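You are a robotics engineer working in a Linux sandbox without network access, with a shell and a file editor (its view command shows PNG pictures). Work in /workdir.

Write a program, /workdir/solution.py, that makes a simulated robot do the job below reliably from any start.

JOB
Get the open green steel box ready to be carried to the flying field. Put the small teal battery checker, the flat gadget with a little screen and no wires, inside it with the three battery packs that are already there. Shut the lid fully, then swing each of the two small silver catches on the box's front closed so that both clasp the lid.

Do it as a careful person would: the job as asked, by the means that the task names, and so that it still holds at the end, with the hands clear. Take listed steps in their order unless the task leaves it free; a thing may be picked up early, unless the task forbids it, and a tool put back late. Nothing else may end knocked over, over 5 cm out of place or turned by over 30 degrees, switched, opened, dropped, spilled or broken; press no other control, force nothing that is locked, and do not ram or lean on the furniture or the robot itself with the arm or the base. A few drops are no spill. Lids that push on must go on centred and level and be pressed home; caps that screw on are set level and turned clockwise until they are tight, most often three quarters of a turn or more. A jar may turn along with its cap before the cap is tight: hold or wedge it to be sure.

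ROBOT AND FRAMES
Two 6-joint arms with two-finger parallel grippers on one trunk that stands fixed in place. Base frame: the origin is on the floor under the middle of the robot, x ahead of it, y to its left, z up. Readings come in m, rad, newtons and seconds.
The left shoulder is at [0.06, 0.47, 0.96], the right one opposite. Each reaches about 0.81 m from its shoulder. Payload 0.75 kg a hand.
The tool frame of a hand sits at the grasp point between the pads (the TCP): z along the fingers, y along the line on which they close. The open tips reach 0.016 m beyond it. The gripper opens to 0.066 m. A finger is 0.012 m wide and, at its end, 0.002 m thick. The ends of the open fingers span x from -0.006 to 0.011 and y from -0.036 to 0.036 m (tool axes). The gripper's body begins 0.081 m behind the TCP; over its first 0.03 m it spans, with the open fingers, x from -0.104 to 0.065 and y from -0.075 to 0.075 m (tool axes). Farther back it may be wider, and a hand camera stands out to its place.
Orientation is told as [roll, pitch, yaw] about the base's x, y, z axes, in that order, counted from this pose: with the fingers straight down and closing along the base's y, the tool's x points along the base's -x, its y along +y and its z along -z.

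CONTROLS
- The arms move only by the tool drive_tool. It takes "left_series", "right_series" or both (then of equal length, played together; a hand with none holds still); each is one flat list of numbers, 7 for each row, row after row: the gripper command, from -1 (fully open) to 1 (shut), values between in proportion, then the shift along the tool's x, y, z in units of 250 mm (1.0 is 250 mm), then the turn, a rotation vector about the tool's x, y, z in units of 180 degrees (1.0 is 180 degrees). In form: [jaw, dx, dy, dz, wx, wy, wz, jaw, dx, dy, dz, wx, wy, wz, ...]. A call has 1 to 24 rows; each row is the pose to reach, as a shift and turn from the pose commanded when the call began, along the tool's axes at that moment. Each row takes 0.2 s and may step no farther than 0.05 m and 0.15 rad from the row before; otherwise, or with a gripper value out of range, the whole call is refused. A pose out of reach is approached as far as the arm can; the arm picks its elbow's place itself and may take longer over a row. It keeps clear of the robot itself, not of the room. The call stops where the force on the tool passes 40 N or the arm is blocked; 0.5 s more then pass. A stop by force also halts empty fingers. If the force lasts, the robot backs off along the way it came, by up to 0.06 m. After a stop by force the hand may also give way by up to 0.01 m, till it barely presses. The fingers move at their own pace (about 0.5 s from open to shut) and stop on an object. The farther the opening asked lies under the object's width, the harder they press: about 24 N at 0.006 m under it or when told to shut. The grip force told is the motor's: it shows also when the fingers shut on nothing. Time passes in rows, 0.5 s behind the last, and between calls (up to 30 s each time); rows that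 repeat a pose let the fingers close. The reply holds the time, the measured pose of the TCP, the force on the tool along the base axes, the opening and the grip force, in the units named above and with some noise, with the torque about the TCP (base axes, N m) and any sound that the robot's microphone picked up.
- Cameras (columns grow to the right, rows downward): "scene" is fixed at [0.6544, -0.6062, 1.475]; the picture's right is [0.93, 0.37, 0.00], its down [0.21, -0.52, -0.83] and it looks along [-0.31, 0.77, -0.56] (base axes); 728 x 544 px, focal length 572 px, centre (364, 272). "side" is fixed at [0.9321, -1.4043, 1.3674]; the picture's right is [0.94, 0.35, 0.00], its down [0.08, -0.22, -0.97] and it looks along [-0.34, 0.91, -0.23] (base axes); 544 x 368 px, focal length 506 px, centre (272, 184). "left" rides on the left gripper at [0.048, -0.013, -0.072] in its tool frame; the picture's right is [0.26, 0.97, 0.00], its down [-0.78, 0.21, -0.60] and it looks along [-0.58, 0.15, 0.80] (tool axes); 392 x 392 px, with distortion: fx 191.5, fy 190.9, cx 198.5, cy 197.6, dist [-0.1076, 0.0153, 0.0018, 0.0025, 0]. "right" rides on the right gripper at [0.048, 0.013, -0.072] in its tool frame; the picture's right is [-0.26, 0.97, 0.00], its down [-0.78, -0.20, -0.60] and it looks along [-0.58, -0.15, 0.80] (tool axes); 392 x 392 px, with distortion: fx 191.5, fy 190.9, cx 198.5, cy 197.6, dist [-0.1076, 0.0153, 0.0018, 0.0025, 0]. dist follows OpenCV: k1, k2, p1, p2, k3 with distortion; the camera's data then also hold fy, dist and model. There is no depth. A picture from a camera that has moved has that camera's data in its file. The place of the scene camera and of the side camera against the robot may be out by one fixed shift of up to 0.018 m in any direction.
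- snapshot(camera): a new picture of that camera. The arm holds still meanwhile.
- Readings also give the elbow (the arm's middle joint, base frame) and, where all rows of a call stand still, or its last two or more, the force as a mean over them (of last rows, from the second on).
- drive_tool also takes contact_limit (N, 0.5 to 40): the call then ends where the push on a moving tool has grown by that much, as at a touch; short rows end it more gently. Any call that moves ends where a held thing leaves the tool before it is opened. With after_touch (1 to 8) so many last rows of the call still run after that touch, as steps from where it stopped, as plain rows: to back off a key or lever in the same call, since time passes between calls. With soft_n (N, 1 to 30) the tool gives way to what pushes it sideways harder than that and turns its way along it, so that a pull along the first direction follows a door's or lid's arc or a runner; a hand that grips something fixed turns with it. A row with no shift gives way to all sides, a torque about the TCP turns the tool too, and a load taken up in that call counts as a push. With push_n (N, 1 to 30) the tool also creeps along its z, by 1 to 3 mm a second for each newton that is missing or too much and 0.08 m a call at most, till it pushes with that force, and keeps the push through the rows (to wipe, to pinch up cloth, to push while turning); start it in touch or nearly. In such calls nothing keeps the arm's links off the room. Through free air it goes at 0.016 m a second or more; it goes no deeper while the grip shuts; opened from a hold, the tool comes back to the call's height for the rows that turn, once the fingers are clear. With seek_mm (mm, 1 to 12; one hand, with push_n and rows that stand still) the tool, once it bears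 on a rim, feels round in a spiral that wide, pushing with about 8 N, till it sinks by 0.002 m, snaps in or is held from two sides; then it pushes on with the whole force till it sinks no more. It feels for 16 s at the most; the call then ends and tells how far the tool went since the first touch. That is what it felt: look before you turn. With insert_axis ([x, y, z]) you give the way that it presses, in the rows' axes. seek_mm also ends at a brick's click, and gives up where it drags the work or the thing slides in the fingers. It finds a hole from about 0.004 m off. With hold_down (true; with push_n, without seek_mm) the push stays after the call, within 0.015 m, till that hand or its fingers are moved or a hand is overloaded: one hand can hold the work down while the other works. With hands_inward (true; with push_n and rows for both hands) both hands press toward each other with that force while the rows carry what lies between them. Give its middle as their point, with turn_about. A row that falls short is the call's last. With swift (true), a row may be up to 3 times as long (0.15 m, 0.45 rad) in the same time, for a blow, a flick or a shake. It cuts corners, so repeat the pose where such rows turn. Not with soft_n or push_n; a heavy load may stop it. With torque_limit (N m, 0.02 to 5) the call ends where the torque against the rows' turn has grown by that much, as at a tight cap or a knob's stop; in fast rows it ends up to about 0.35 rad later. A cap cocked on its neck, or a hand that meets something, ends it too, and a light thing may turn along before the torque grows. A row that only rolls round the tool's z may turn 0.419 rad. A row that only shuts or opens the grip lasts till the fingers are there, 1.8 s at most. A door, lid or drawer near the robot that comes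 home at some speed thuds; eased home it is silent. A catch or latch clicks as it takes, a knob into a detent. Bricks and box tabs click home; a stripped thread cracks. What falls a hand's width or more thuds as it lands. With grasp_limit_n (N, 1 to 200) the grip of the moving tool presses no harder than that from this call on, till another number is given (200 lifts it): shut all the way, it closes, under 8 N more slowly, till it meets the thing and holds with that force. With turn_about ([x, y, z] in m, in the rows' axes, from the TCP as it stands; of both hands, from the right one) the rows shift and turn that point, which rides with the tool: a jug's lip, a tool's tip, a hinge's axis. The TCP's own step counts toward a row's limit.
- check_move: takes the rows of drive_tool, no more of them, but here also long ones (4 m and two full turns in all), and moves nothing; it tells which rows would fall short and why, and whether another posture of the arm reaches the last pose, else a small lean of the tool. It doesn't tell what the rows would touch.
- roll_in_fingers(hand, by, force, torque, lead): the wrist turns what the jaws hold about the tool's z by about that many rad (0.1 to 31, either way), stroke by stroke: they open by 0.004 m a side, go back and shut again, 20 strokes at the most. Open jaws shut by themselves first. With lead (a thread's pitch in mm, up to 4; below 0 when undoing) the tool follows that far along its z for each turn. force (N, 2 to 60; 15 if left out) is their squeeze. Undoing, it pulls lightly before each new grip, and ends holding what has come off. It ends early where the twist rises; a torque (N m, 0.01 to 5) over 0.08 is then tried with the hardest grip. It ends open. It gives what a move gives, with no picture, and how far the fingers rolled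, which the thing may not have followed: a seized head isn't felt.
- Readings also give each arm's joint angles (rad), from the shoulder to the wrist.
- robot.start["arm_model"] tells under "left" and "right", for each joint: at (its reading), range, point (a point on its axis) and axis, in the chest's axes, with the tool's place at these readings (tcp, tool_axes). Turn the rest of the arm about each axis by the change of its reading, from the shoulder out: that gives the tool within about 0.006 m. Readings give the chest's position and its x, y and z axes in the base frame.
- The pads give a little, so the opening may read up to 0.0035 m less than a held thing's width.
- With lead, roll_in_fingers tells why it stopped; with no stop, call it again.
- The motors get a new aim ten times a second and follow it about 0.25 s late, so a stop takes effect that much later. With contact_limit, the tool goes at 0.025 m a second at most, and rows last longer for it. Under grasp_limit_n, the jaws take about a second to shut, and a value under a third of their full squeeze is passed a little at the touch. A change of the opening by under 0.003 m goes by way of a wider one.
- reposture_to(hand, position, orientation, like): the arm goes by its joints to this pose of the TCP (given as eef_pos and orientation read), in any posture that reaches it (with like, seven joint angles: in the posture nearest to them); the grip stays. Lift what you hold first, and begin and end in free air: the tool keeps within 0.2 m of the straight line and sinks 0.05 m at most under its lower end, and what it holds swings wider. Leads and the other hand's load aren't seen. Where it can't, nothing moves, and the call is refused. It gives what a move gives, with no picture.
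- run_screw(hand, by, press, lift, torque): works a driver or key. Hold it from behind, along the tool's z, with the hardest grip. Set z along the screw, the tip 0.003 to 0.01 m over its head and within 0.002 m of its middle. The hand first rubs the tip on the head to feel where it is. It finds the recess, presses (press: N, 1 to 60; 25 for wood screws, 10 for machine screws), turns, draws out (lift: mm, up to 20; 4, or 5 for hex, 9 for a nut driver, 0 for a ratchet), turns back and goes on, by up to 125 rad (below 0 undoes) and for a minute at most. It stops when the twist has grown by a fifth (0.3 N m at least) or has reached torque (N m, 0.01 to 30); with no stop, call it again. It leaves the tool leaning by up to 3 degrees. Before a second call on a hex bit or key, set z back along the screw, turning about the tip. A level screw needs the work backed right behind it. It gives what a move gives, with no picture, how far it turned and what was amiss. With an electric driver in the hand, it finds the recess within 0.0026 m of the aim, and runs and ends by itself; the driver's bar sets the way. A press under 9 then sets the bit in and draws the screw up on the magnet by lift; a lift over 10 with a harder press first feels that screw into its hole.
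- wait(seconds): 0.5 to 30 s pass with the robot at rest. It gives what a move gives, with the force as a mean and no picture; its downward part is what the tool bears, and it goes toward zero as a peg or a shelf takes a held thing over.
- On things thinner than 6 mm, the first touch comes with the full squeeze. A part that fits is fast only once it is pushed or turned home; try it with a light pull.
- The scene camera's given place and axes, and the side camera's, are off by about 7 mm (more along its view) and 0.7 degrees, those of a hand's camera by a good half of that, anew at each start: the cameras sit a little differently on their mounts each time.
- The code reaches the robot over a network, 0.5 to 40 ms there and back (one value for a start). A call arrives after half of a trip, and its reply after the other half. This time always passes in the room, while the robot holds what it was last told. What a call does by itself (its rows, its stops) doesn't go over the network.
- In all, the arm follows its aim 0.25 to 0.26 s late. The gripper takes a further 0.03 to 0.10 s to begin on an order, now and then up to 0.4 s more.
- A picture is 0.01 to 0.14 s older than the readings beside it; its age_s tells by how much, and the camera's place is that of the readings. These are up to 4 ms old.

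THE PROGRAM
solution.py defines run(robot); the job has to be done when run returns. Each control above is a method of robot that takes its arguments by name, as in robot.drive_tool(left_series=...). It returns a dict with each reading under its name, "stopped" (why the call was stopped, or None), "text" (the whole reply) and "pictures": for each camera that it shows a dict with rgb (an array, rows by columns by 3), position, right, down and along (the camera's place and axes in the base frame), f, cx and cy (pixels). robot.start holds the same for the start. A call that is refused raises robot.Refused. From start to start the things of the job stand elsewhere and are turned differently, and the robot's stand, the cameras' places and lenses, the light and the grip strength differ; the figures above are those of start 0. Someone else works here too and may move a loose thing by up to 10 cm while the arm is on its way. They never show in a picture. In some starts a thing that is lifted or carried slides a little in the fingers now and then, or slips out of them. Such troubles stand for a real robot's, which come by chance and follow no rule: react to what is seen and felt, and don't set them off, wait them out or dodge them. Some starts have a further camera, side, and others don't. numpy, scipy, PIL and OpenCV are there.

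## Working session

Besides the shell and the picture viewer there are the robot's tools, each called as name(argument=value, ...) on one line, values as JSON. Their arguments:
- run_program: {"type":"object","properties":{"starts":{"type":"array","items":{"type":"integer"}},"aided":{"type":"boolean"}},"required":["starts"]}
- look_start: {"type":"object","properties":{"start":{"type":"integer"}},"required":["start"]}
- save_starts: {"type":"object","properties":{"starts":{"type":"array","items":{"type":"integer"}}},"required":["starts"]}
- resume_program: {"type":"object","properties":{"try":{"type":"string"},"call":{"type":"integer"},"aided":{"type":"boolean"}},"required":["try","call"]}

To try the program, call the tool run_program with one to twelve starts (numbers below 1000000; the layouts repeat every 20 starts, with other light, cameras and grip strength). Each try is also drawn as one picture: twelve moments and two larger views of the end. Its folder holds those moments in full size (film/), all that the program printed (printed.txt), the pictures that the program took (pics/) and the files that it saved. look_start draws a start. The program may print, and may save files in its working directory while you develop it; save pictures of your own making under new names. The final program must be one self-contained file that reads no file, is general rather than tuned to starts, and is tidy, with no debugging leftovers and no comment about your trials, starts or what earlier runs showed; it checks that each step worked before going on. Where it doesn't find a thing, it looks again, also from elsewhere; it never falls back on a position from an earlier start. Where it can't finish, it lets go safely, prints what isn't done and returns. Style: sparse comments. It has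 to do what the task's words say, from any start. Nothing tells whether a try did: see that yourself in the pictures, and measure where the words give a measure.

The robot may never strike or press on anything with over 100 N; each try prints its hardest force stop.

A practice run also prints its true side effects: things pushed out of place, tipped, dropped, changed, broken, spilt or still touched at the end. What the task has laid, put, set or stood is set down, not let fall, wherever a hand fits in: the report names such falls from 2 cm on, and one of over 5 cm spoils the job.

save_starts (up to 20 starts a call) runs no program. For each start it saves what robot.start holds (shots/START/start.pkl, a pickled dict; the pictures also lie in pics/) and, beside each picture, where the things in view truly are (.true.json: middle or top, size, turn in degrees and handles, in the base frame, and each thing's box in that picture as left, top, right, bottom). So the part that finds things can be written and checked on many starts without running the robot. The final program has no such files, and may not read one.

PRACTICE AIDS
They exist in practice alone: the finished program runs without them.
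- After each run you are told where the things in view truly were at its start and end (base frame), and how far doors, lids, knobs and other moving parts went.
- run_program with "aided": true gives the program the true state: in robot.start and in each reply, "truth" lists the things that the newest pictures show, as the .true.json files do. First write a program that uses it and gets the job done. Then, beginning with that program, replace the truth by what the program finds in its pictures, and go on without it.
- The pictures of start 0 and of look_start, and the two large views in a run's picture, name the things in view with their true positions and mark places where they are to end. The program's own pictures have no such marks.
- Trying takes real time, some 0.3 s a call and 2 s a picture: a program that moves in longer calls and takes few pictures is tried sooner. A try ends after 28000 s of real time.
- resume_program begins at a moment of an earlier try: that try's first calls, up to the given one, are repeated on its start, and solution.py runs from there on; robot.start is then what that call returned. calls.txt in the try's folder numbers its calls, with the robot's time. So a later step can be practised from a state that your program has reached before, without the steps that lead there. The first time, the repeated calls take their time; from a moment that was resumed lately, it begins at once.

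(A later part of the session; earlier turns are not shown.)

```bash
cd /workdir; ls; wc -l src/*.py; cat build.sh; cat src/a_geom.py
```

```text
build.sh
camvar.py
dev
pics
runs
shots
solution.py
src
start0
summ.py
v
  147 src/a_geom.py
  209 src/b_vision.py
   36 src/c_things.py
   50 src/d_est.py
  117 src/e_arm.py
  559 total
#!/bin/bash
# build.sh [extra files]: sources, then extras
cat src/*.py "$@" > solution.py; python3 -c "import ast;ast.parse(open('solution.py').read())"
"""Put the battery checker into the steel box, shut the lid and close both catches."""
import itertools

import cv2
import numpy as np

X, Y, Z = np.eye(3)
HANDS = ("left", "right")
BENCH = 0.75  # usual bench height, the first guess for the searches


class Trouble(Exception):
    """A step that cannot be finished."""


# ---------------------------------------------------------------- geometry

def unit(v):
    return np.asarray(v, float) / np.linalg.norm(v)


def turn(w):
    return cv2.Rodrigues(np.asarray(w, float))[0]


def turn_vector(R):
    w = np.array([R[2, 1] - R[1, 2], R[0, 2] - R[2, 0], R[1, 0] - R[0, 1]]) / 2
    s, c = np.linalg.norm(w), (np.trace(R) - 1) / 2
    if s < 1e-6:
        return w if c > 0 else cv2.Rodrigues(R)[0].ravel()
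    return w * np.arctan2(s, c) / s


def pose(p=(0, 0, 0), R=np.eye(3)):
    T = np.eye(4)
    T[:3, :3], T[:3, 3] = R, p
    return T


def inverse(T):
    return pose(-T[:3, :3].T @ T[:3, 3], T[:3, :3].T)


def carry(T, points):
    return np.asarray(points, float) @ T[:3, :3].T + T[:3, 3]


def shifted(T, d):
    return pose(T[:3, 3] + d, T[:3, :3])


def twist_pose(x):
    return pose(x[3:], turn(x[:3]))


def twist(T):
    return np.r_[turn_vector(T[:3, :3]), T[:3, 3]]


def axes(z, x):
    z = unit(z)
    x = unit(np.asarray(x, float) - z * np.dot(x, z))
    return np.column_stack([x, np.cross(z, x), z])


def flat_pose(x, y, z, yaw):
    return pose((x, y, z), turn(Z * yaw))


def heading(v):
    return np.arctan2(v[1], v[0])


def wrap(a):
    return (a + np.pi) % (2 * np.pi) - np.pi


def line(A, B, step=0.03, angle=0.1):
    """Poses from A (left out) to B, evenly spaced."""
    d = twist(inverse(A) @ B)
    n = int(np.ceil(max(np.linalg.norm(d[3:]) / step, np.linalg.norm(d[:3]) / angle, 1)))
    return [A @ twist_pose(d * (k + 1) / n) for k in range(n)]


def jacobian(f, n, h=1e-5):
    f0 = f(np.zeros(n))
    return np.stack([(f(e * h) - f0) / h for e in np.eye(n)], -1)


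# -------------------------------------------------------------- kinematics

UPPER, FORE, HAND, CROOK = 0.3059, 0.3, 0.1997, 0.196
LOW = np.array([-2.9, -1.7, 0.42, -2.8, -1.7, -2.9])
HIGH = np.array([2.9, 1.17, 2.9, 2.8, 2.1, 2.9])


class Chain:
    """One arm: waist, shoulder, elbow and a roll-pitch-roll wrist."""

    def __init__(self, start, hand):
        model = start["arm_model"][hand]
        self.hand = hand
        self.shoulder = np.add(start["chest position"], model["point"][1])
        s = np.sign(model["axis"][0][2])
        self.signs = np.array([s, 1, 1, s, 1, s])

    def joints(self, reply):
        return np.delete(reply[self.hand + "_joint angles"], 2) * self.signs

    def reading(self, reply):
        roll, pitch, yaw = reply[self.hand + "_orientation"]
        R = turn(Z * yaw) @ turn(Y * pitch) @ turn(X * roll) @ np.diag([-1.0, 1, -1])
        return pose(reply[self.hand + "_eef_pos"], R)

    def elbow(self, q):
        lean = q[1] + CROOK
        return self.shoulder + turn(Z * q[0]) @ [np.sin(lean), 0, np.cos(lean)] * UPPER

    def forward(self, q):
        F = turn(Z * q[0]) @ turn(Y * (q[1] + q[2]))
        R = F @ turn(Z * q[3]) @ turn(Y * q[4]) @ turn(Z * q[5])
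        return pose(self.elbow(q) + F[:, 2] * FORE + R[:, 2] * HAND, R)

    def solve(self, T, near=None):
        """Joint angles for a tool pose, or None beyond reach."""
        w = T[:3, 3] - T[:3, 2] * HAND - self.shoulder
        d = np.linalg.norm(w)
        if not 0.1 < d < UPPER + FORE:
            return None
        waist = heading(w)
        lift = np.arccos(w[2] / d) - np.arccos((UPPER**2 + d * d - FORE**2) / (2 * UPPER * d)) - CROOK
        bend = np.pi + CROOK - np.arccos((UPPER**2 + FORE**2 - d * d) / (2 * UPPER * FORE))
        M = (turn(Z * waist) @ turn(Y * (lift + bend))).T @ T[:3, :3]
        both = [np.array([waist, lift, bend, np.arctan2(s * M[1, 2], s * M[0, 2]),
                          s * np.arccos(np.clip(M[2, 2], -1, 1)), np.arctan2(s * M[2, 1], -s * M[2, 0])])
                for s in (1, -1)]
        return both[0] if near is None else min(both, key=lambda q: np.abs(wrap(q - near)).sum())

    @staticmethod
    def load(q):
        """Gravity's moment on shoulder and elbow, about 1 at full stretch."""
        out = q[1] + q[2]
        hand = HAND * (np.sin(out) * np.cos(q[4]) + np.cos(out) * np.cos(q[3]) * np.sin(q[4]))
        outer = 1.5 * FORE * np.sin(out) + 0.5 * hand
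        return np.array([0, 2.2 * UPPER * np.sin(q[1] + CROOK) + outer, outer, 0, 0, 0])
```

```bash
cd /workdir; cat src/b_vision.py src/c_things.py
```

```text
# ------------------------------------------------------------------ vision

class View:
    """A picture with its camera."""

    def __init__(self, picture):
        self.rgb = np.asarray(picture["rgb"], np.float32)[:, :, :3]
        self.size = np.array(self.rgb.shape[1::-1])
        u, _, vt = np.linalg.svd(np.column_stack([picture["right"], picture["down"], picture["along"]]))
        self.pose = pose(picture["position"], u @ vt)
        self.f = np.array([picture["f"], picture.get("fy", picture["f"])])
        self.centre = np.array([picture["cx"], picture["cy"]]) - 0.5
        self.dist = np.asarray(picture.get("dist", np.zeros(5)), float)
        self.hidden = np.zeros(self.rgb.shape[:2], np.float32)
        smooth = cv2.GaussianBlur(self.rgb, (0, 0), 0.8)
        self.tone = np.sqrt(smooth + 4)
        r, g, b = np.log(smooth + 6).transpose(2, 0, 1)
        self.green = np.clip((np.minimum(g - r, g - b) + 0.06) / 0.18, 0, 1)
        self.teal = np.clip((np.minimum(g, b) - r - 0.05) / 0.3, 0, 1)

    def project(self, P):
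        depth = np.maximum(P[..., 2], 1e-3)
        x, y = P[..., 0] / depth, P[..., 1] / depth
        k1, k2, p1, p2, k3 = self.dist
        r2 = np.minimum(x * x + y * y, 4)
        gain = 1 + r2 * (k1 + r2 * (k2 + r2 * k3))
        u = x * gain + 2 * p1 * x * y + p2 * (r2 + 2 * x * x)
        v = y * gain + 2 * p2 * x * y + p1 * (r2 + 2 * y * y)
        return np.stack([u, v], -1) * self.f + self.centre

    def on_plane(self, uv, height):
        """Where the rays of pixels meet a level plane."""
        K = np.array([[self.f[0], 0, self.centre[0]], [0, self.f[1], self.centre[1]], [0, 0, 1]])
        xy = cv2.undistortPoints(np.asarray(uv, float).reshape(-1, 1, 2), K, self.dist).reshape(-1, 2)
        rays = np.column_stack([xy, np.ones(len(xy))]) @ self.pose[:3, :3].T
        eye = self.pose[:3, 3]
        return eye + rays * ((height - eye[2]) / np.minimum(rays[:, 2], -1e-3))[:, None]

    def shows(self, uv, margin=3):
        inside = ((uv > margin) & (uv < self.size - 1 - margin)).all(-1)
        return inside & (sample(self.hidden, uv) < 0.1)


def sample(image, uv):
    flat = uv.reshape(-1, 2).astype(np.float32)
    grid = np.vstack([flat, np.zeros((1024 - len(flat) % 1024, 2), np.float32)]).reshape(-1, 1024, 2)
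    out = cv2.remap(image, grid, None, cv2.INTER_LINEAR, borderMode=cv2.BORDER_REPLICATE)
    return out.reshape(-1, *image.shape[2:])[:len(flat)].reshape(uv.shape[:-1] + image.shape[2:])


def panel(low, high, T=np.eye(4)):
    """A rectangle between two corners that share one coordinate: a corner and two sides."""
    sides = np.diag(np.subtract(high, low))
    return np.vstack([carry(T, low), sides[sides.any(1)] @ T[:3, :3].T])


def walls(low, high):
    (x0, y0, z0), (x1, y1, z1) = low, high
    return [panel(low, (x1, y0, z1)), panel((x0, y1, z0), high),
            panel(low, (x0, y1, z1)), panel((x1, y0, z0), high)]


class Shape:
    """Rectangles, each in the thing's own colour (paint 1) or not (paint 0)."""

    def __init__(self, colour, painted, bare):
        self.colour = colour
        self.panels = np.array(painted + bare)
        self.paint = np.r_[np.ones(len(painted)), np.zeros(len(bare) + 1)]

    def cast(self, eye, points):
        corner, rays = self.panels[:, 0], points - eye
        normal = np.cross(self.panels[:, 1], self.panels[:, 2])
        t = ((corner - eye) * normal).sum(1) / (rays @ normal.T + 1e-15)
        hit = t > 0
        for side in (self.panels[:, 1], self.panels[:, 2]):
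            side = side / (side**2).sum(1)[:, None]
            along = ((eye - corner) * side).sum(1) + t * (rays @ side.T)
            hit &= (along >= 0) & (along <= 1)
        t = np.where(hit, t, np.inf)
        return np.where(hit.any(1), t.argmin(1), -1), t.min(1)

    def edges(self, view, M):
        """Visible edge points, their pixels and normals, and how the paint changes across them."""
        eye = inverse(M)[:3, 3]
        sides = {tuple(np.round(2 * p + d, 4)): (p, d) for a, u, w in self.panels
                 for p, d in ((a, u), (a, w), (a + u, w), (a + w, u))}
        P, D = [], []
        for p, d in sides.values():
            n = int(np.clip(np.linalg.norm(d) * view.f[0] / np.linalg.norm(p + d / 2 - eye) / 3, 2, 70))
            P.append(p + d * ((np.arange(n) + 0.5) / n)[:, None])
            D.append(np.tile(unit(d), (n, 1)))
        P, D = np.vstack(P), np.vstack(D)
        far = np.linalg.norm(P - eye, axis=1)
        across = np.cross(P - eye, D)
        broadside = np.linalg.norm(across, axis=1) / far
        across *= (1.5 / view.f[0] / (broadside + 1e-9))[:, None]
        before, after = self.cast(eye, P - across)[0], self.cast(eye, P + across)[0]
        keep = ((1 - self.cast(eye, P)[1]) * far < 0.002) & (before != after) & (broadside > 0.15)
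        keep &= carry(M, P)[:, 2] > 0.02
        P, D, across = P[keep], D[keep], across[keep]
        uv = view.project(carry(M, P))
        normal = (view.project(carry(M, P + D * 1e-3)) - uv)[:, ::-1] * [-1, 1]
        normal /= np.linalg.norm(normal, axis=1)[:, None] + 1e-12
        normal *= np.sign(((view.project(carry(M, P + across)) - uv) * normal).sum(1))[:, None]
        return P, uv, normal, (self.paint[after] - self.paint[before])[keep]


def peak_offsets(response, offsets, reach):
    """For each row the offset and height of its peak, nearer ones preferred."""
    best = (response * np.exp(-0.5 * (offsets / reach)**2)).argmax(1)
    rows, k = np.arange(len(best)), np.clip(best, 1, len(offsets) - 2)
    a, b, c = response[rows, k - 1], response[rows, k], response[rows, k + 1]
    fine = np.clip(0.5 * (a - c) / np.minimum(a - 2 * b + c, -1e-6), -1, 1)
    return offsets[k] + fine * (offsets[1] - offsets[0]), b * (best == k)


def best_aim(view, shape, M, span):
    """The turn of the camera, within span, that lays the shape's outline best on its colour."""
    P, uv, normal, change = shape.edges(view, M)
    keep = (change != 0) & (np.abs(uv - view.size / 2) < view.size / 2 + 30).all(1)
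    colour = cv2.GaussianBlur(getattr(view, shape.colour), (0, 0), 2)
    pan = np.linspace(-span, span, 2 * int(span * view.f[0] / 3.5) + 3)
    turns = np.array([turn(w) for w in itertools.product(pan, pan, np.linspace(-0.7, 0.7, 5) * span)])
    uv = view.project(carry(M, P[keep]) @ turns.transpose(0, 2, 1))
    step = sample(colour, uv + 4 * normal[keep]) - sample(colour, uv - 4 * normal[keep])
    return pose(R=turns[(step * change[keep] * view.shows(uv)).sum(1).argmax()]) @ M


class Fit:
    """A shape laid on a picture's edges: its pose M in the camera, covariance and share of edges found."""

    def __init__(self, view, shape, M, prior, span=0.0, reaches=(10, 8, 6, 5, 4, 3, 3, 2.5, 2.5)):
        expected, weight = M, np.linalg.inv(prior)
        self.M, self.cov, self.share, self.count = M, prior, 0.0, 0
        if span:
            M = best_aim(view, shape, M, span)
        for reach in reaches:
            P, uv, normal, change = shape.edges(view, M)
            keep = view.shows(uv, 4) & ((change != 0) | (reach < 4))
            if keep.sum() < 12:
                return
            P, uv, normal, change = P[keep], uv[keep], normal[keep], change[keep]
            offsets = np.arange(-reach - 2, reach + 2.01, 0.5)
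            probes = uv[:, None] + normal[:, None] * offsets[None, :, None]
            colour, tone = sample(getattr(view, shape.colour), probes), sample(view.tone, probes)
            step = np.maximum((colour[:, 8:] - colour[:, :-8]) * change[:, None], 0)
            slope = np.linalg.norm(tone[:, 5:-3] - tone[:, 3:-5], axis=2)
            if reach >= 4:
                response = step * np.sqrt(np.minimum(slope, 1.5)) / 0.2
            else:
                response = slope * np.where(change[:, None] != 0, np.minimum(step * 3, 1), 0.6) / 0.12
            found, height = peak_offsets(response * view.shows(probes[:, 4:-4], 0), offsets[4:-4], reach)
            trust = np.clip(height - 0.5, 0, 1) * np.where(change != 0, 1, 0.4)
            target = uv + normal * found[:, None]

            def miss(x):
                return ((view.project(carry(M @ twist_pose(x), P)) - target) * normal).sum(1)

            for _ in range(3):
                r, J = miss(np.zeros(6)), jacobian(miss, 6)
                w = trust / (1 + (3 * r / reach)**2)**2 / (reach / 2)**2
                H = J.T @ (J * w[:, None]) + weight
                M = M @ twist_pose(-np.linalg.solve(H, J.T @ (w * r) + weight @ twist(inverse(expected) @ M)))
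        self.pixels, self.good = uv, (np.abs(r) < 1.5) & (trust > 0.2)
        self.M, self.cov = M, np.linalg.inv(H)
        self.count = int((self.good & (change != 0)).sum())
        self.share = self.count / max((change != 0).sum(), 1)


def search(view, parts, colour, guesses, height, steps, scale):
    """The flat pose at which the parts (sets of corners) cover most of a colour and least else."""
    gain = cv2.resize((colour - 0.35) * (1 - view.hidden), None, fx=1 / scale, fy=1 / scale,
                      interpolation=cv2.INTER_AREA)
    to_camera = inverse(view.pose)

    def score(g):
        cover = np.zeros(gain.shape, np.uint8)
        M = to_camera @ flat_pose(g[0], g[1], height, g[2])
        for corners in parts:
            uv = np.clip((view.project(carry(M, corners)) + 0.5) / scale - 0.5, -2000, 2000)
            cv2.fillConvexPoly(cover, cv2.convexHull((uv * 16).astype(np.int32)), 1, shift=4)
        return float(gain[cover > 0].sum())

    results = []
    for g in sorted(map(np.array, guesses), key=score)[-4:]:
        best = score(g)
        for size in (1, 0.5, 0.25, 0.125):
            for _ in range(12):
                near = [g + s * size * e for e in np.diag(steps) for s in (1, -1)]
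                scores = [score(n) for n in near]
                if max(scores) <= best:
                    break
                best, g = max(scores), near[int(np.argmax(scores))]
        results.append((best, flat_pose(g[0], g[1], height, g[2])))
    return [T for _, T in sorted(results, key=lambda item: -item[0])]


def blobs(mask, least):
    """Centres and areas of a mask's patches, largest first."""
    _, _, stats, centres = cv2.connectedComponentsWithStats(mask.astype(np.uint8))
    order = 1 + np.argsort(-stats[1:, 4])
    return [(centres[k], stats[k, 4]) for k in order if stats[k, 4] >= least]


def corners(low, high):
    return np.array(list(itertools.product(*zip(low, high))))


# ------------------------------------------------------------------ things
# Box frame: origin under its middle, x to the right along its front, y toward the hinge.

BOX = np.array([0.15, 0.09, 0.109])
HINGE = np.array([0, 0.092, 0.111])
LID_OPEN = np.radians(105)


def lid_pose(angle):
    return pose(HINGE, turn(-X * angle)) @ pose(-HINGE)


def box_shape(lid):
    x, y, z = BOX
    L = lid_pose(lid)
    painted = walls((-x, -y, 0), BOX) + [
        panel((-x, -y, 0.003), (x, y, 0.003)),
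        panel((-0.152, -0.092, 0.112), (0.152, 0.09, 0.112), L),
        panel((-0.0355, -0.1125, 0.114), (0.0355, -0.088, 0.114), L)]
    label = panel((-0.049, -y - 3e-4, 0.037), (0.049, -y - 3e-4, 0.0735))
    return Shape("green", painted, [label])


def find_box(view, lid):
    """Flat poses at which the box may stand in a view, best first."""
    mask = cv2.morphologyEx(np.uint8(view.green * (1 - view.hidden) > 0.7), cv2.MORPH_OPEN, np.ones((5, 5)))
    patches = blobs(cv2.morphologyEx(mask, cv2.MORPH_CLOSE, np.ones((11, 11))), 600)
    if not patches:
        return []
    x, y, _ = view.on_plane(patches[0][0], BENCH + 0.1)[0]
    near = np.linspace(-0.15, 0.15, 7)
    guesses = itertools.product(x + near, y + near, np.arange(18) * np.pi / 9)
    parts = [corners(BOX * [-1, -1, 0], BOX), carry(lid_pose(lid), corners(BOX * [-1, -1, 1], BOX))]
    return search(view, parts, view.green, guesses, BENCH, (0.025, 0.025, 0.17), 4)
```

```bash
cd /workdir; cat src/d_est.py src/e_arm.py dev/hook.py dev/e3.py; cat dev/vis.py | head -60; nproc; free -g
```

```text
# ------------------------------------------------------------- calibration

class Belief:
    """A Kalman filter over each arm's joint offsets, droop and camera mount, and the box's pose."""

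    ARM_SPREAD = np.array([25, 15, 20, 45, 25, 25, 8, 8, 6, 6, 6, 3, 3, 3]) * 1e-3
    BOX_AT = slice(28, 32)

    def __init__(self):
        self.x = np.zeros(32)
        self.P = np.diag(np.r_[self.ARM_SPREAD, self.ARM_SPREAD, 0.03, 0.03, 0.008, 0.03]**2)

    def part(self, hand, x):
        return (self.x if x is None else x)[14 * HANDS.index(hand):][:14]

    def offsets(self, hand, q, x=None):
        part = self.part(hand, x)
        return part[:6] + Chain.load(q) * np.r_[0, part[6:8], 0, 0, 0]

    def mount(self, hand, x=None):
        return twist_pose(self.part(hand, x)[8:])

    def box(self, x=None):
        return flat_pose(*(self.x if x is None else x)[self.BOX_AT])

    def put_box(self, T):
        self.x[self.BOX_AT] = *T[:3, 3], heading(T[:3, 0])

    def loosen_box(self, shift, angle):
        self.P[self.BOX_AT, self.BOX_AT] += np.diag([shift, shift, 0, angle])**2

    def spread(self, miss):
        H = jacobian(lambda d: miss(self.x + d), len(self.x))
        return H, H @ self.P @ H.T

    def surprise(self, miss, noise):
        r = miss(self.x)
        return float(np.sqrt(r @ np.linalg.solve(self.spread(miss)[1] + noise, r)))

    def update(self, miss, noise):
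        """Learn from a measurement; miss(x) is how far the state x is from explaining it."""
        before = self.x.copy()
        for _ in range(2):
            H, S = self.spread(miss)
            gain = self.P @ H.T @ np.linalg.inv(S + noise)
            self.x = before - gain @ (miss(self.x) + H @ (before - self.x))
        self.P -= gain @ H @ self.P
        self.P = (self.P + self.P.T) / 2


# ------------------------------------------------------------------ motion

FULL_OPEN = 0.066


class Arm(Chain):
    """Drives one arm to true poses, making up for its offsets, sag and joint friction."""

    def __init__(self, robot, hand, belief):
        super().__init__(robot.start, hand)
        self.robot, self.belief = robot, belief
        self.reply = robot.start
        self.q = self.measured(self.reading(robot.start), self.joints(robot.start))
        self.slack = np.zeros(6)
        self.opening = FULL_OPEN
        self.lens = inverse(self.reading(robot.start)) @ View(robot.start["pictures"][hand]).pose

    def measured(self, T, near):
        q = self.solve(T, near)
        return near if q is None or near[2] < 0.3 else near + wrap(q - near)

    def friction(self, q):
        return (np.array([2.6, 2.5, 6.5, 2.1, 4.5, 3.3]) + self.load(q) * [0, 20.4, 2.5, 0, 0, 0]) * 1e-3

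    def sag(self, q):
        return self.load(q) * [0, -0.027, -0.0093, 0, 0, 0]

    def tool(self, q=None, x=None):
        q = self.q if q is None else q
        return self.forward(q + self.belief.offsets(self.hand, q, x))

    def camera(self, q=None, x=None):
        return self.tool(q, x) @ self.belief.mount(self.hand, x) @ self.lens

    def aim(self, T, near=None):
        """Joint readings that put the tool truly at T, or None."""
        q = self.solve(T, near)
        if q is None:
            return None
        q = q - self.belief.offsets(self.hand, q)
        return q if (q > LOW).all() and (q < HIGH).all() else None

    @property
    def width(self):
        return self.reply[self.hand + "_gripper_width"]

    def look(self):
        view = View(self.robot.snapshot(camera=self.hand)["pictures"][self.hand])
        q = self.measured(view.pose @ inverse(self.lens), self.q)
        self.slack, self.q = self.slack + self.q - q, q
        view.pose = self.camera()
        view.hidden = finger_mask(view, inverse(self.belief.mount(self.hand) @ self.lens), self.width)
        return view

    def drive(self, path, rest=1, touch=False, **options):
        """Play a path of joint readings, a row each. Returns why it stopped, or None."""
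        aims, last, slack = [self.q + self.slack + self.sag(self.q)], self.q, self.slack
        for q in path:
            play = self.friction(q)
            slack = np.clip(slack + 10 * (q - last), -play, play)
            if len(aims) == 1:
                aims.append(last + slack + self.sag(last))
            aims.append(q + slack + self.sag(q))
            last = q
        poses = [self.forward(aims[0])]
        for q in aims[1:]:
            poses += line(poses[-1], self.forward(q), 0.047, 0.14)
        poses += [poses[-1]] * rest
        jaw = float(np.clip(1 - 2 * self.opening / FULL_OPEN, -1, 1))
        before, stopped = self.q, None
        for first in range(0, len(poses) - 1, 24):
            rows = []
            for T in poses[first + 1:first + 25]:
                d = twist(inverse(poses[first]) @ T)
                rows += [jaw, *(d[3:] / 0.25).tolist(), *(d[:3] / np.pi).tolist()]
            self.reply = self.robot.drive_tool(**{self.hand + "_series": rows}, **options)
            stopped = self.reply["stopped"]
            if stopped:
                break
        self.q = self.measured(self.reading(self.reply), self.joints(self.reply))
        self.slack = np.zeros(6) if stopped else wrap(aims[-1] - self.sag(self.q) - self.q)
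        if not touch and not stopped:
            play = self.friction(self.q)
            sliding = (np.abs(self.q - before) > 0.006) & (np.abs(slack) > 0.99 * self.friction(last))
            self.slack = np.where(sliding, slack, np.clip(self.slack, -play, play))
        return stopped

    def joint_path(self, poses, near):
        path = []
        for T in poses:
            q = self.aim(T, near)
            if q is None or np.abs(q - near).max() > 0.7:
                return None
            path.append(q)
            near = q
        return path

    def follow(self, poses, **options):
        path = self.joint_path(poses, self.q)
        if path is None:
            raise Trouble(f"the {self.hand} arm cannot reach")
        return self.drive(path, **options)

    def move(self, T, step=0.02, **options):
        return self.follow(line(self.tool(), T, step), **options)

    def swing_path(self, a, b):
        ends = self.forward(a), self.forward(b)
        d = twist(inverse(ends[0]) @ ends[1])
        n = int(np.ceil(max(np.linalg.norm(d[3:]) / 0.03, np.abs(b - a).max() / 0.1, 1)))
        return [a + (b - a) * (k + 1) / n for k in range(n)]

    def grip(self, opening, **options):
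        self.opening = opening
        return self.drive([], rest=4, touch=True, **options)




import pickle as _pk
np.set_printoptions(precision=1,suppress=True,linewidth=200,floatmode='fixed')
class _Spy:
    def __init__(s,robot): s.r=robot;s.start=robot.start;s.Refused=robot.Refused;s.log=[];s.last=robot.start
    def __getattr__(s,n):
        f=getattr(s.r,n)
        def g(**k):
            r=f(**k);s.log.append((n,k,r));s.last={**s.last,**r}
            extra=[l for l in r['text'].split('\n') if not l.startswith(('clock','left_','right_','chest','taken','left joints','right joints'))]
            if extra or r['stopped']: print('   [%d]'%len(s.log),r['stopped'],extra)
            return r
        return g
def _truth(spy,name):
    for r in [l[2] for l in spy.log[::-1]]+[spy.start]:
        for t in r.get('truth',[]):
            if t['name']==name: return t
_run=run
def run(robot):
    spy=_Spy(robot)
    try: _run(spy)
    finally: _pk.dump((spy.start,spy.log),open('log.pkl','wb'))
def finger_mask(v,M,w):
    m=np.zeros(v.hidden.shape,np.uint8)
    a=np.array([[-5,125],[148,130],[146,160],[75,300],[20,400],[-5,400]]);b=np.array([[247,172],[270,160],[400,228],[400,400],[285,400],[262,350]])
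    for p in(a,b):
        p=p.copy()
        if inverse(M)[1,3]>0: p[:,0]=396-p[:,0];p[:,1]+=4
        cv2.fillPoly(m,[p.astype(np.int32)],1)
    return m.astype(np.float32)
FLOOR=np.diag([0.003]*3+[0.0007]*3)**2
def see(arm,bel,lid,span=0.1):
    v=arm.look();M=inverse(v.pose)@bel.box();f=Fit(v,box_shape(lid),M,np.diag([0.08]*3+[0.03]*3)**2,span)
    miss=lambda x:twist(inverse(f.M)@inverse(arm.camera(x=x))@bel.box(x))
    print(arm.hand,'share %.2f'%f.share,f.count,'miss',miss(bel.x)*1000,'surprise %.1f'%bel.surprise(miss,f.cov+FLOOR))
    if f.share>0.5: bel.update(miss,f.cov+FLOOR)
def rep(a,T): print('   ',a.hand,'err',twist(inverse(T)@a.tool())*1000,a.reply[a.hand+'_ft_force'])
def go(a,T): a.drive(a.swing_path(a.q,a.aim(T)));rep(a,T)
def run(robot):
    bel=Belief();b=_truth(robot,'battery safety box');bel.put_box(flat_pose(*b['centre'][:2],0.75,np.radians(b['yaw'])))
    L,R=Arm(robot,'left',bel),Arm(robot,'right',bel);D=np.diag([-1.,1,-1])
    go(R,pose((0.3,-0.47,1.15),D))
    for a,views in((L,[((-0.05,-0.15,0.25),(0.3,0.1,-1)),((-0.1,-0.17,0.18),(0.1,0.5,-1)),((0,-0.13,0.22),(0.6,0.2,-1))]),(R,[((0.05,-0.15,0.25),(0.1,0.4,-1)),((0.1,-0.17,0.18),(-0.3,0.5,-1)),((0.08,-0.13,0.25),(0.3,0.5,-1))])):
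        for p,z in views:
            go(a,bel.box()@pose(p,axes(z,-Y)));see(a,bel,LID_OPEN)
        if a is L: go(L,pose((0.3,0.4,1.15),D))
    print(bel.x*1000)
    # fingers against the bench
    go(R,pose((0.62,-0.17,0.87),axes((0.4,0.25,-1),(-1,-0.5,0))))
    for w in(0.066,0.044,0.022,0.0):
        R.grip(w);R.look()
    R.grip(0.066);R.move(shifted(R.tool(),Z*0.15))
    # right camera sees the left hand
    go(R,pose((0.36,-0.18,1.0),axes((0.1,1,-0.75),(0,-1,0))))
    for x in((0,-1,0),(-1,0,0)):
        go(L,pose((0.38,0.03,0.98),axes((0,0,-1),x) if x[0] else axes((0,0,-1),(0,1,0))));R.look();robot.snapshot(camera='scene')
    go(R,pose((0.3,-0.47,1.15),D))
    B=bel.box();t=np.radians(35);G=pose((0,-0.098,0.113),axes((np.sin(t),np.cos(t),0),-X))
    go(L,B@pose((-0.05,-0.1,0.36),axes((0.3,0,-1),-X)))
    go(L,B@lid_pose(LID_OPEN)@shifted(G,-G[:3,2]*0.06));L.look()
    L.move(B@lid_pose(LID_OPEN)@G,0.01);L.look()
    prev=105
    for a in(90,75,60,45):
        P=[B@lid_pose(np.radians(k))@G for k in np.arange(prev-3,a-0.1,-3)];L.follow(P,touch=True);rep(L,P[-1]);prev=a
        L.look();print(a,_truth(robot,'safety box lid')['now']);robot.wait(seconds=1);robot.snapshot(camera='scene');print(a,_truth(robot,'safety box lid')['now'])
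from dev.base import *
from scipy.ndimage import map_coordinates
class View:
    def __init__(s,pic):
        s.rgb=np.asarray(pic['rgb'])[:,:,:3].astype(np.uint8);s.h,s.w=s.rgb.shape[:2]
        A=np.column_stack([pic['right'],pic['down'],pic['along']]);u,_,vt=np.linalg.svd(A)
        s.T=pose(pic['position'],u@vt)
        s.f=np.array([pic['f'],pic.get('fy',pic['f'])]);s.c=np.array([pic['cx'],pic['cy']])-0.5
        s.d=np.asarray(pic.get('dist',np.zeros(5)),float)
        s.K=np.array([[s.f[0],0,s.c[0]],[0,s.f[1],s.c[1]],[0,0,1]])
    def proj(s,P):
        z=np.maximum(P[...,2],1e-3);x=P[...,0]/z;y=P[...,1]/z
        k1,k2,p1,p2,k3=s.d;r2=x*x+y*y;q=np.minimum(r2,4);g=1+q*(k1+q*(k2+q*k3))
        return np.stack([x*g+2*p1*x*y+p2*(r2+2*x*x),y*g+p1*(r2+2*y*y)+2*p2*x*y],-1)*s.f+s.c
    def ray(s,uv):
        uv=np.asarray(uv,float).reshape(-1,1,2)
        xy=cv2.undistortPointsIter(uv,s.K,s.d,None,None,(cv2.TERM_CRITERIA_COUNT,30,0)).reshape(-1,2)
        return np.column_stack([xy,np.ones(len(xy))])
    def sample(s,img,uv):
        sh=uv.shape[:-1];m=uv.reshape(-1,2).astype(np.float32);n=len(m);pad=(-n)%1024
        m=np.vstack([m,np.zeros((pad,2),np.float32)]).reshape(-1,1024,2)
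        o=cv2.remap(img,m,None,cv2.INTER_LINEAR,borderMode=cv2.BORDER_REPLICATE)
        return o.reshape(-1,*img.shape[2:])[:n].reshape(*sh,*img.shape[2:])
    def inside(s,uv,m=2): return (uv[...,0]>m)&(uv[...,0]<s.w-1-m)&(uv[...,1]>m)&(uv[...,1]<s.h-1-m)
def green(rgb,b=1.0):
    f=np.log(cv2.GaussianBlur(rgb.astype(np.float32),(0,0),b)+6)
    return np.minimum(f[...,1]-f[...,0],f[...,1]-f[...,2])
def load_truth(i):
    th={}
    import glob
    for f in glob.glob(f'shots/{i}/pics/*.true.json'):
        for t in json.load(open(f))['things']: th.setdefault(t['name'],t)
    b=th['battery safety box'];l=th['safety box lid']
    yaw=np.radians(b['yaw'])
    c=th['battery checker']
    return pose([*b['centre'][:2],0.75],rotz(yaw)),pose([*c['centre'][:2],0.75],rotz(np.radians(c['yaw'])))
HX,HY,HZ=0.15,0.09,0.11
HINGE=np.array([0,0.092,0.111])
LABEL=(0.048,0.039,0.075)
def lid_frame(a): return pose(HINGE,rotv([-a,0,0]))@pose(-HINGE)
def quad(a,b,c): # corner, two neighbours
    a,b,c=(np.asarray(p,float) for p in(a,b,c));return np.array([a,b-a,c-a])
DIM=dict(x=0.15,y=0.09,z=0.108,lx=0.049,l0=0.037,l1=0.073,lidx=0.15,lidf=0.09,lidb=0.09,lidz=0.109,tabx=0.035,tabf=0.112,tabz=0.112,floor=0.003,top=0.114,topx=0.15,topf=0.09,topb=0.09)
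def box_faces(lid):
    L=lid_frame(lid);d=DIM;x,y,z=d['x'],d['y'],d['z'];lx,l0,l1=d['lx'],d['l0'],d['l1'];t=d['lidz'];X=d['lidx'];f=d['lidf'];tz=d['tabz'];tx=d['tabx'];fl=d['floor']
    F=[quad([-x,-y,0],[x,-y,0],[-x,-y,z]),quad([-x,y,0],[x,y,0],[-x,y,z]),quad([-x,-y,0],[-x,y,0],[-x,-y,z]),quad([x,-y,0],[x,y,0],[x,-y,z]),
       quad([-x,-y,fl],[x,-y,fl],[-x,y,fl]),
       quad(*app(L,[[-X,-f,t],[X,-f,t],[-X,d['lidb'],t]])),quad(*app(L,[[-tx,-d['tabf'],tz],[tx,-d['tabf'],tz],[-tx,-f+0.004,tz]])),
       quad([-lx,-y-3e-4,l0],[lx,-y-3e-4,l0],[-lx,-y-3e-4,l1])]
    return np.array(F)
def cast(F,eye,P):
    n=np.cross(F[:,1],F[:,2]);D=P-eye
    den=D@n.T;den[np.abs(den)<1e-12]=1e-12
    t=((F[:,0]-eye)*n).sum(1)/den
    ok=t>0
    for k in(1,2):
        e=F[:,k]/(F[:,k]**2).sum(1)[:,None];u=((eye-F[:,0])*e).sum(1)+t*(D@e.T);ok&=(u>=0)&(u<=1)
    t=np.where(ok,t,np.inf);i=t.argmin(1);t=t.min(1)
    return np.where(np.isfinite(t),i,-1),t
def outline(F,v,C,gap=4.0):
2
               total        used        free      shared  buff/cache   available
Mem:               3           0           3           0           0           3
Swap:              0           0           0
```

```bash
cd /workdir; ls runs runs/005_start0 runs/005_start0/pics runs/005_start0/film; cat runs/005_start0/printed.txt; cat runs/005_start0/calls.txt | cut -c1-150; cat dev/sheet.py
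```

```text
runs:
002_start0
003_start0
004_start0
004_start8
005_start0

runs/005_start0:
calls.txt
film
film.png
log.pkl
pics
printed.txt
solution.py

runs/005_start0/film:
00_0s.png
01_6s.png
02_21s.png
03_27s.png
04_42s.png
05_46s.png
06_56s.png
07_61s.png
08_67s.png
09_71s.png
10_78s.png
11_78s.png

runs/005_start0/pics:
000_left.json
000_left.png
000_right.json
000_right.png
000_scene.json
000_scene.png
000_side.json
000_side.png
004_left.json
004_left.png
006_left.json
006_left.png
008_left.json
008_left.png
012_right.json
012_right.png
015_right.json
015_right.png
017_right.json
017_right.png
021_right.json
021_right.png
023_right.json
023_right.png
025_right.json
025_right.png
028_right.json
028_right.png
034_right.json
034_right.png
035_scene.json
035_scene.png
037_right.json
037_right.png
038_scene.json
038_scene.png
044_left.json
044_left.png
046_left.json
046_left.png
048_left.json
048_left.png
051_scene.json
051_scene.png
053_left.json
053_left.png
055_scene.json
055_scene.png
057_left.json
057_left.png
059_scene.json
059_scene.png
061_left.json
061_left.png
063_scene.json
063_scene.png
    right err [-1.0 10.0  2.0  0.8  0.8  2.5] [10.8, -0.4, 9.3]
    left err [-8.3  3.7  3.8 -0.0 -1.1  1.7] [2.0, -1.0, 6.8]
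left share 0.84 321 miss [ 43.1 -28.8 -35.1  17.9   5.4   7.7] surprise 1.5
    left err [  1.4  -1.3 -11.1  -1.0   2.0  -1.5] [1.6, -0.6, 3.4]
left share 0.88 342 miss [-3.6 -7.3  0.1  0.6  0.4  2.6] surprise 1.6
    left err [ 7.1  0.1  4.8  2.7 -1.4  2.9] [4.2, -11.3, -3.9]
left share 0.83 319 miss [ 1.8  1.8 -2.6  1.0  0.0  0.4] surprise 1.1
    left err [-3.7 11.9 -2.7 -1.8  0.8  0.6] [9.7, -4.4, 5.3]
    right err [ 6.6 -0.5 -3.0 -2.4  1.5  2.6] [-9.1, -16.0, -4.6]
right share 0.87 351 miss [  0.7  56.0  -9.9 -13.5   1.7   9.0] surprise 1.4
    right err [ 1.0  4.9 -3.9  1.6 -2.2 -1.4] [12.6, 12.7, -1.4]
right share 0.88 352 miss [ 1.0  5.6  2.2 -0.7 -1.1 -1.8] surprise 1.5
    right err [-5.5 -2.7  7.8 -0.4  0.4 -1.4] [-9.1, -17.7, -5.5]
right share 0.92 307 miss [ 0.6 -1.0  1.6  0.1  0.1 -1.3] surprise 1.0
[ -17.8   -3.6   -3.2   50.0  -13.7   -1.1   -1.0    0.3   -0.6    4.0   -0.1   -1.1    1.7    1.9   -9.0   -8.9    0.9   46.6   -5.1    7.4   -3.8   -0.5   -4.2   -2.3    0.4    0.7   -0.7   -0.4
  461.8  107.5  752.9 -898.7]
    right err [ 6.2  2.6 -8.3 -0.9 -1.5 -0.4] [-18.4, -9.5, 1.2]
    right err [-3.4  2.9 -3.5  3.6  2.0 -1.3] [13.0, 5.5, -1.2]
    left err [-5.7 -1.8  4.5  1.3 -2.1 -0.4] [-10.4, 15.6, -3.5]
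    left err [-3.2  5.5  1.8 -0.6 -1.0 -1.2] [-7.2, 8.1, -1.1]
    right err [-7.6 -2.8 -2.1 -1.5  1.1  0.7] [2.3, 1.1, -7.1]
    left err [-5.6 -2.0  0.7  1.2  0.9  1.2] [13.3, -17.6, 10.4]
    left err [-0.5 -0.3  0.2 -1.1  2.7 -0.0] [-20.9, 4.9, -7.3]
    left err [ 3.3 -4.7 -1.6  0.6  1.7  0.6] [21.0, -9.6, 3.7]
90 100.2
90 100.1
    left err [ 0.5  2.3 -8.2 -1.6 -0.5  1.9] [16.3, -11.7, 4.4]
75 84.5
75 84.4
    left err [-0.3  1.9 -6.2 -0.8 -0.2 -1.2] [2.2, -0.4, 4.0]
60 50.9
60 50.6
    left err [ 2.6  3.7 -5.6 -0.4  0.0  0.3] [1.1, -1.1, 4.8]
45 35.9
45 35.7
1 3.6 s drive_tool
2 6.5 s drive_tool
3 6.5 s snapshot
4 8.3 s drive_tool
5 8.4 s snapshot
6 10.6 s drive_tool
7 10.6 s snapshot
8 15.1 s drive_tool
9 19.2 s drive_tool
10 19.2 s snapshot
11 21.4 s drive_tool
12 21.4 s snapshot
13 24.1 s drive_tool
14 24.1 s snapshot
15 27.1 s drive_tool
16 28.6 s drive_tool
17 28.6 s snapshot
18 30.2 s drive_tool
19 30.2 s snapshot
20 31.7 s drive_tool
21 31.8 s snapshot
22 33.3 s drive_tool
23 33.3 s snapshot
24 35.0 s drive_tool
25 37.6 s drive_tool
26 42.5 s drive_tool
27 46.2 s drive_tool
28 46.2 s snapshot
29 46.3 s snapshot
30 50.4 s drive_tool
31 50.4 s snapshot
32 50.5 s snapshot
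33 55.8 s drive_tool
34 58.8 s drive_tool
35 61.5 s drive_tool
36 61.5 s snapshot
37 63.8 s drive_tool
38 63.9 s snapshot
39 65.8 s drive_tool
40 65.8 s snapshot
41 67.3 s wait
42 67.3 s snapshot
43 69.3 s drive_tool
44 69.3 s snapshot
45 70.8 s wait
46 70.9 s snapshot
47 72.8 s drive_tool
48 72.8 s snapshot
49 74.4 s wait
50 74.4 s snapshot
51 76.3 s drive_tool
52 76.3 s snapshot
53 77.8 s wait
54 77.9 s snapshot
import sys,pickle,cv2,numpy as np,glob
def sheet(ims,cols,out,size=None,labels=None):
    if size: ims=[cv2.resize(im,(size,int(size*im.shape[0]/im.shape[1])),interpolation=cv2.INTER_CUBIC if size>im.shape[1] else cv2.INTER_AREA) for im in ims]
    h=max(i.shape[0] for i in ims);w=max(i.shape[1] for i in ims)
    rows=(len(ims)+cols-1)//cols;S=np.zeros((rows*h,cols*w,3),np.uint8)
    for k,im in enumerate(ims):
        im=im.copy()
        if labels: cv2.putText(im,str(labels[k]),(4,16),0,0.5,(0,255,255),1)
        S[k//cols*h:k//cols*h+im.shape[0],k%cols*w:k%cols*w+im.shape[1]]=im
    cv2.imwrite(out,S)
if __name__=='__main__':
    cols,size=int(sys.argv[1]),int(sys.argv[2]);fs=sys.argv[3:]
    sheet([cv2.imread(f) for f in fs],cols,'v/s.png',size,[f.split('/')[-1][:-4] for f in fs])
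```

```bash
cd /workdir; P=runs/005_start0/pics; python3 dev/sheet.py 3 520 $P/021_right.png $P/023_right.png $P/025_right.png $P/028_right.png $P/034_right.png $P/037_right.png
```

```text
(no output)
```

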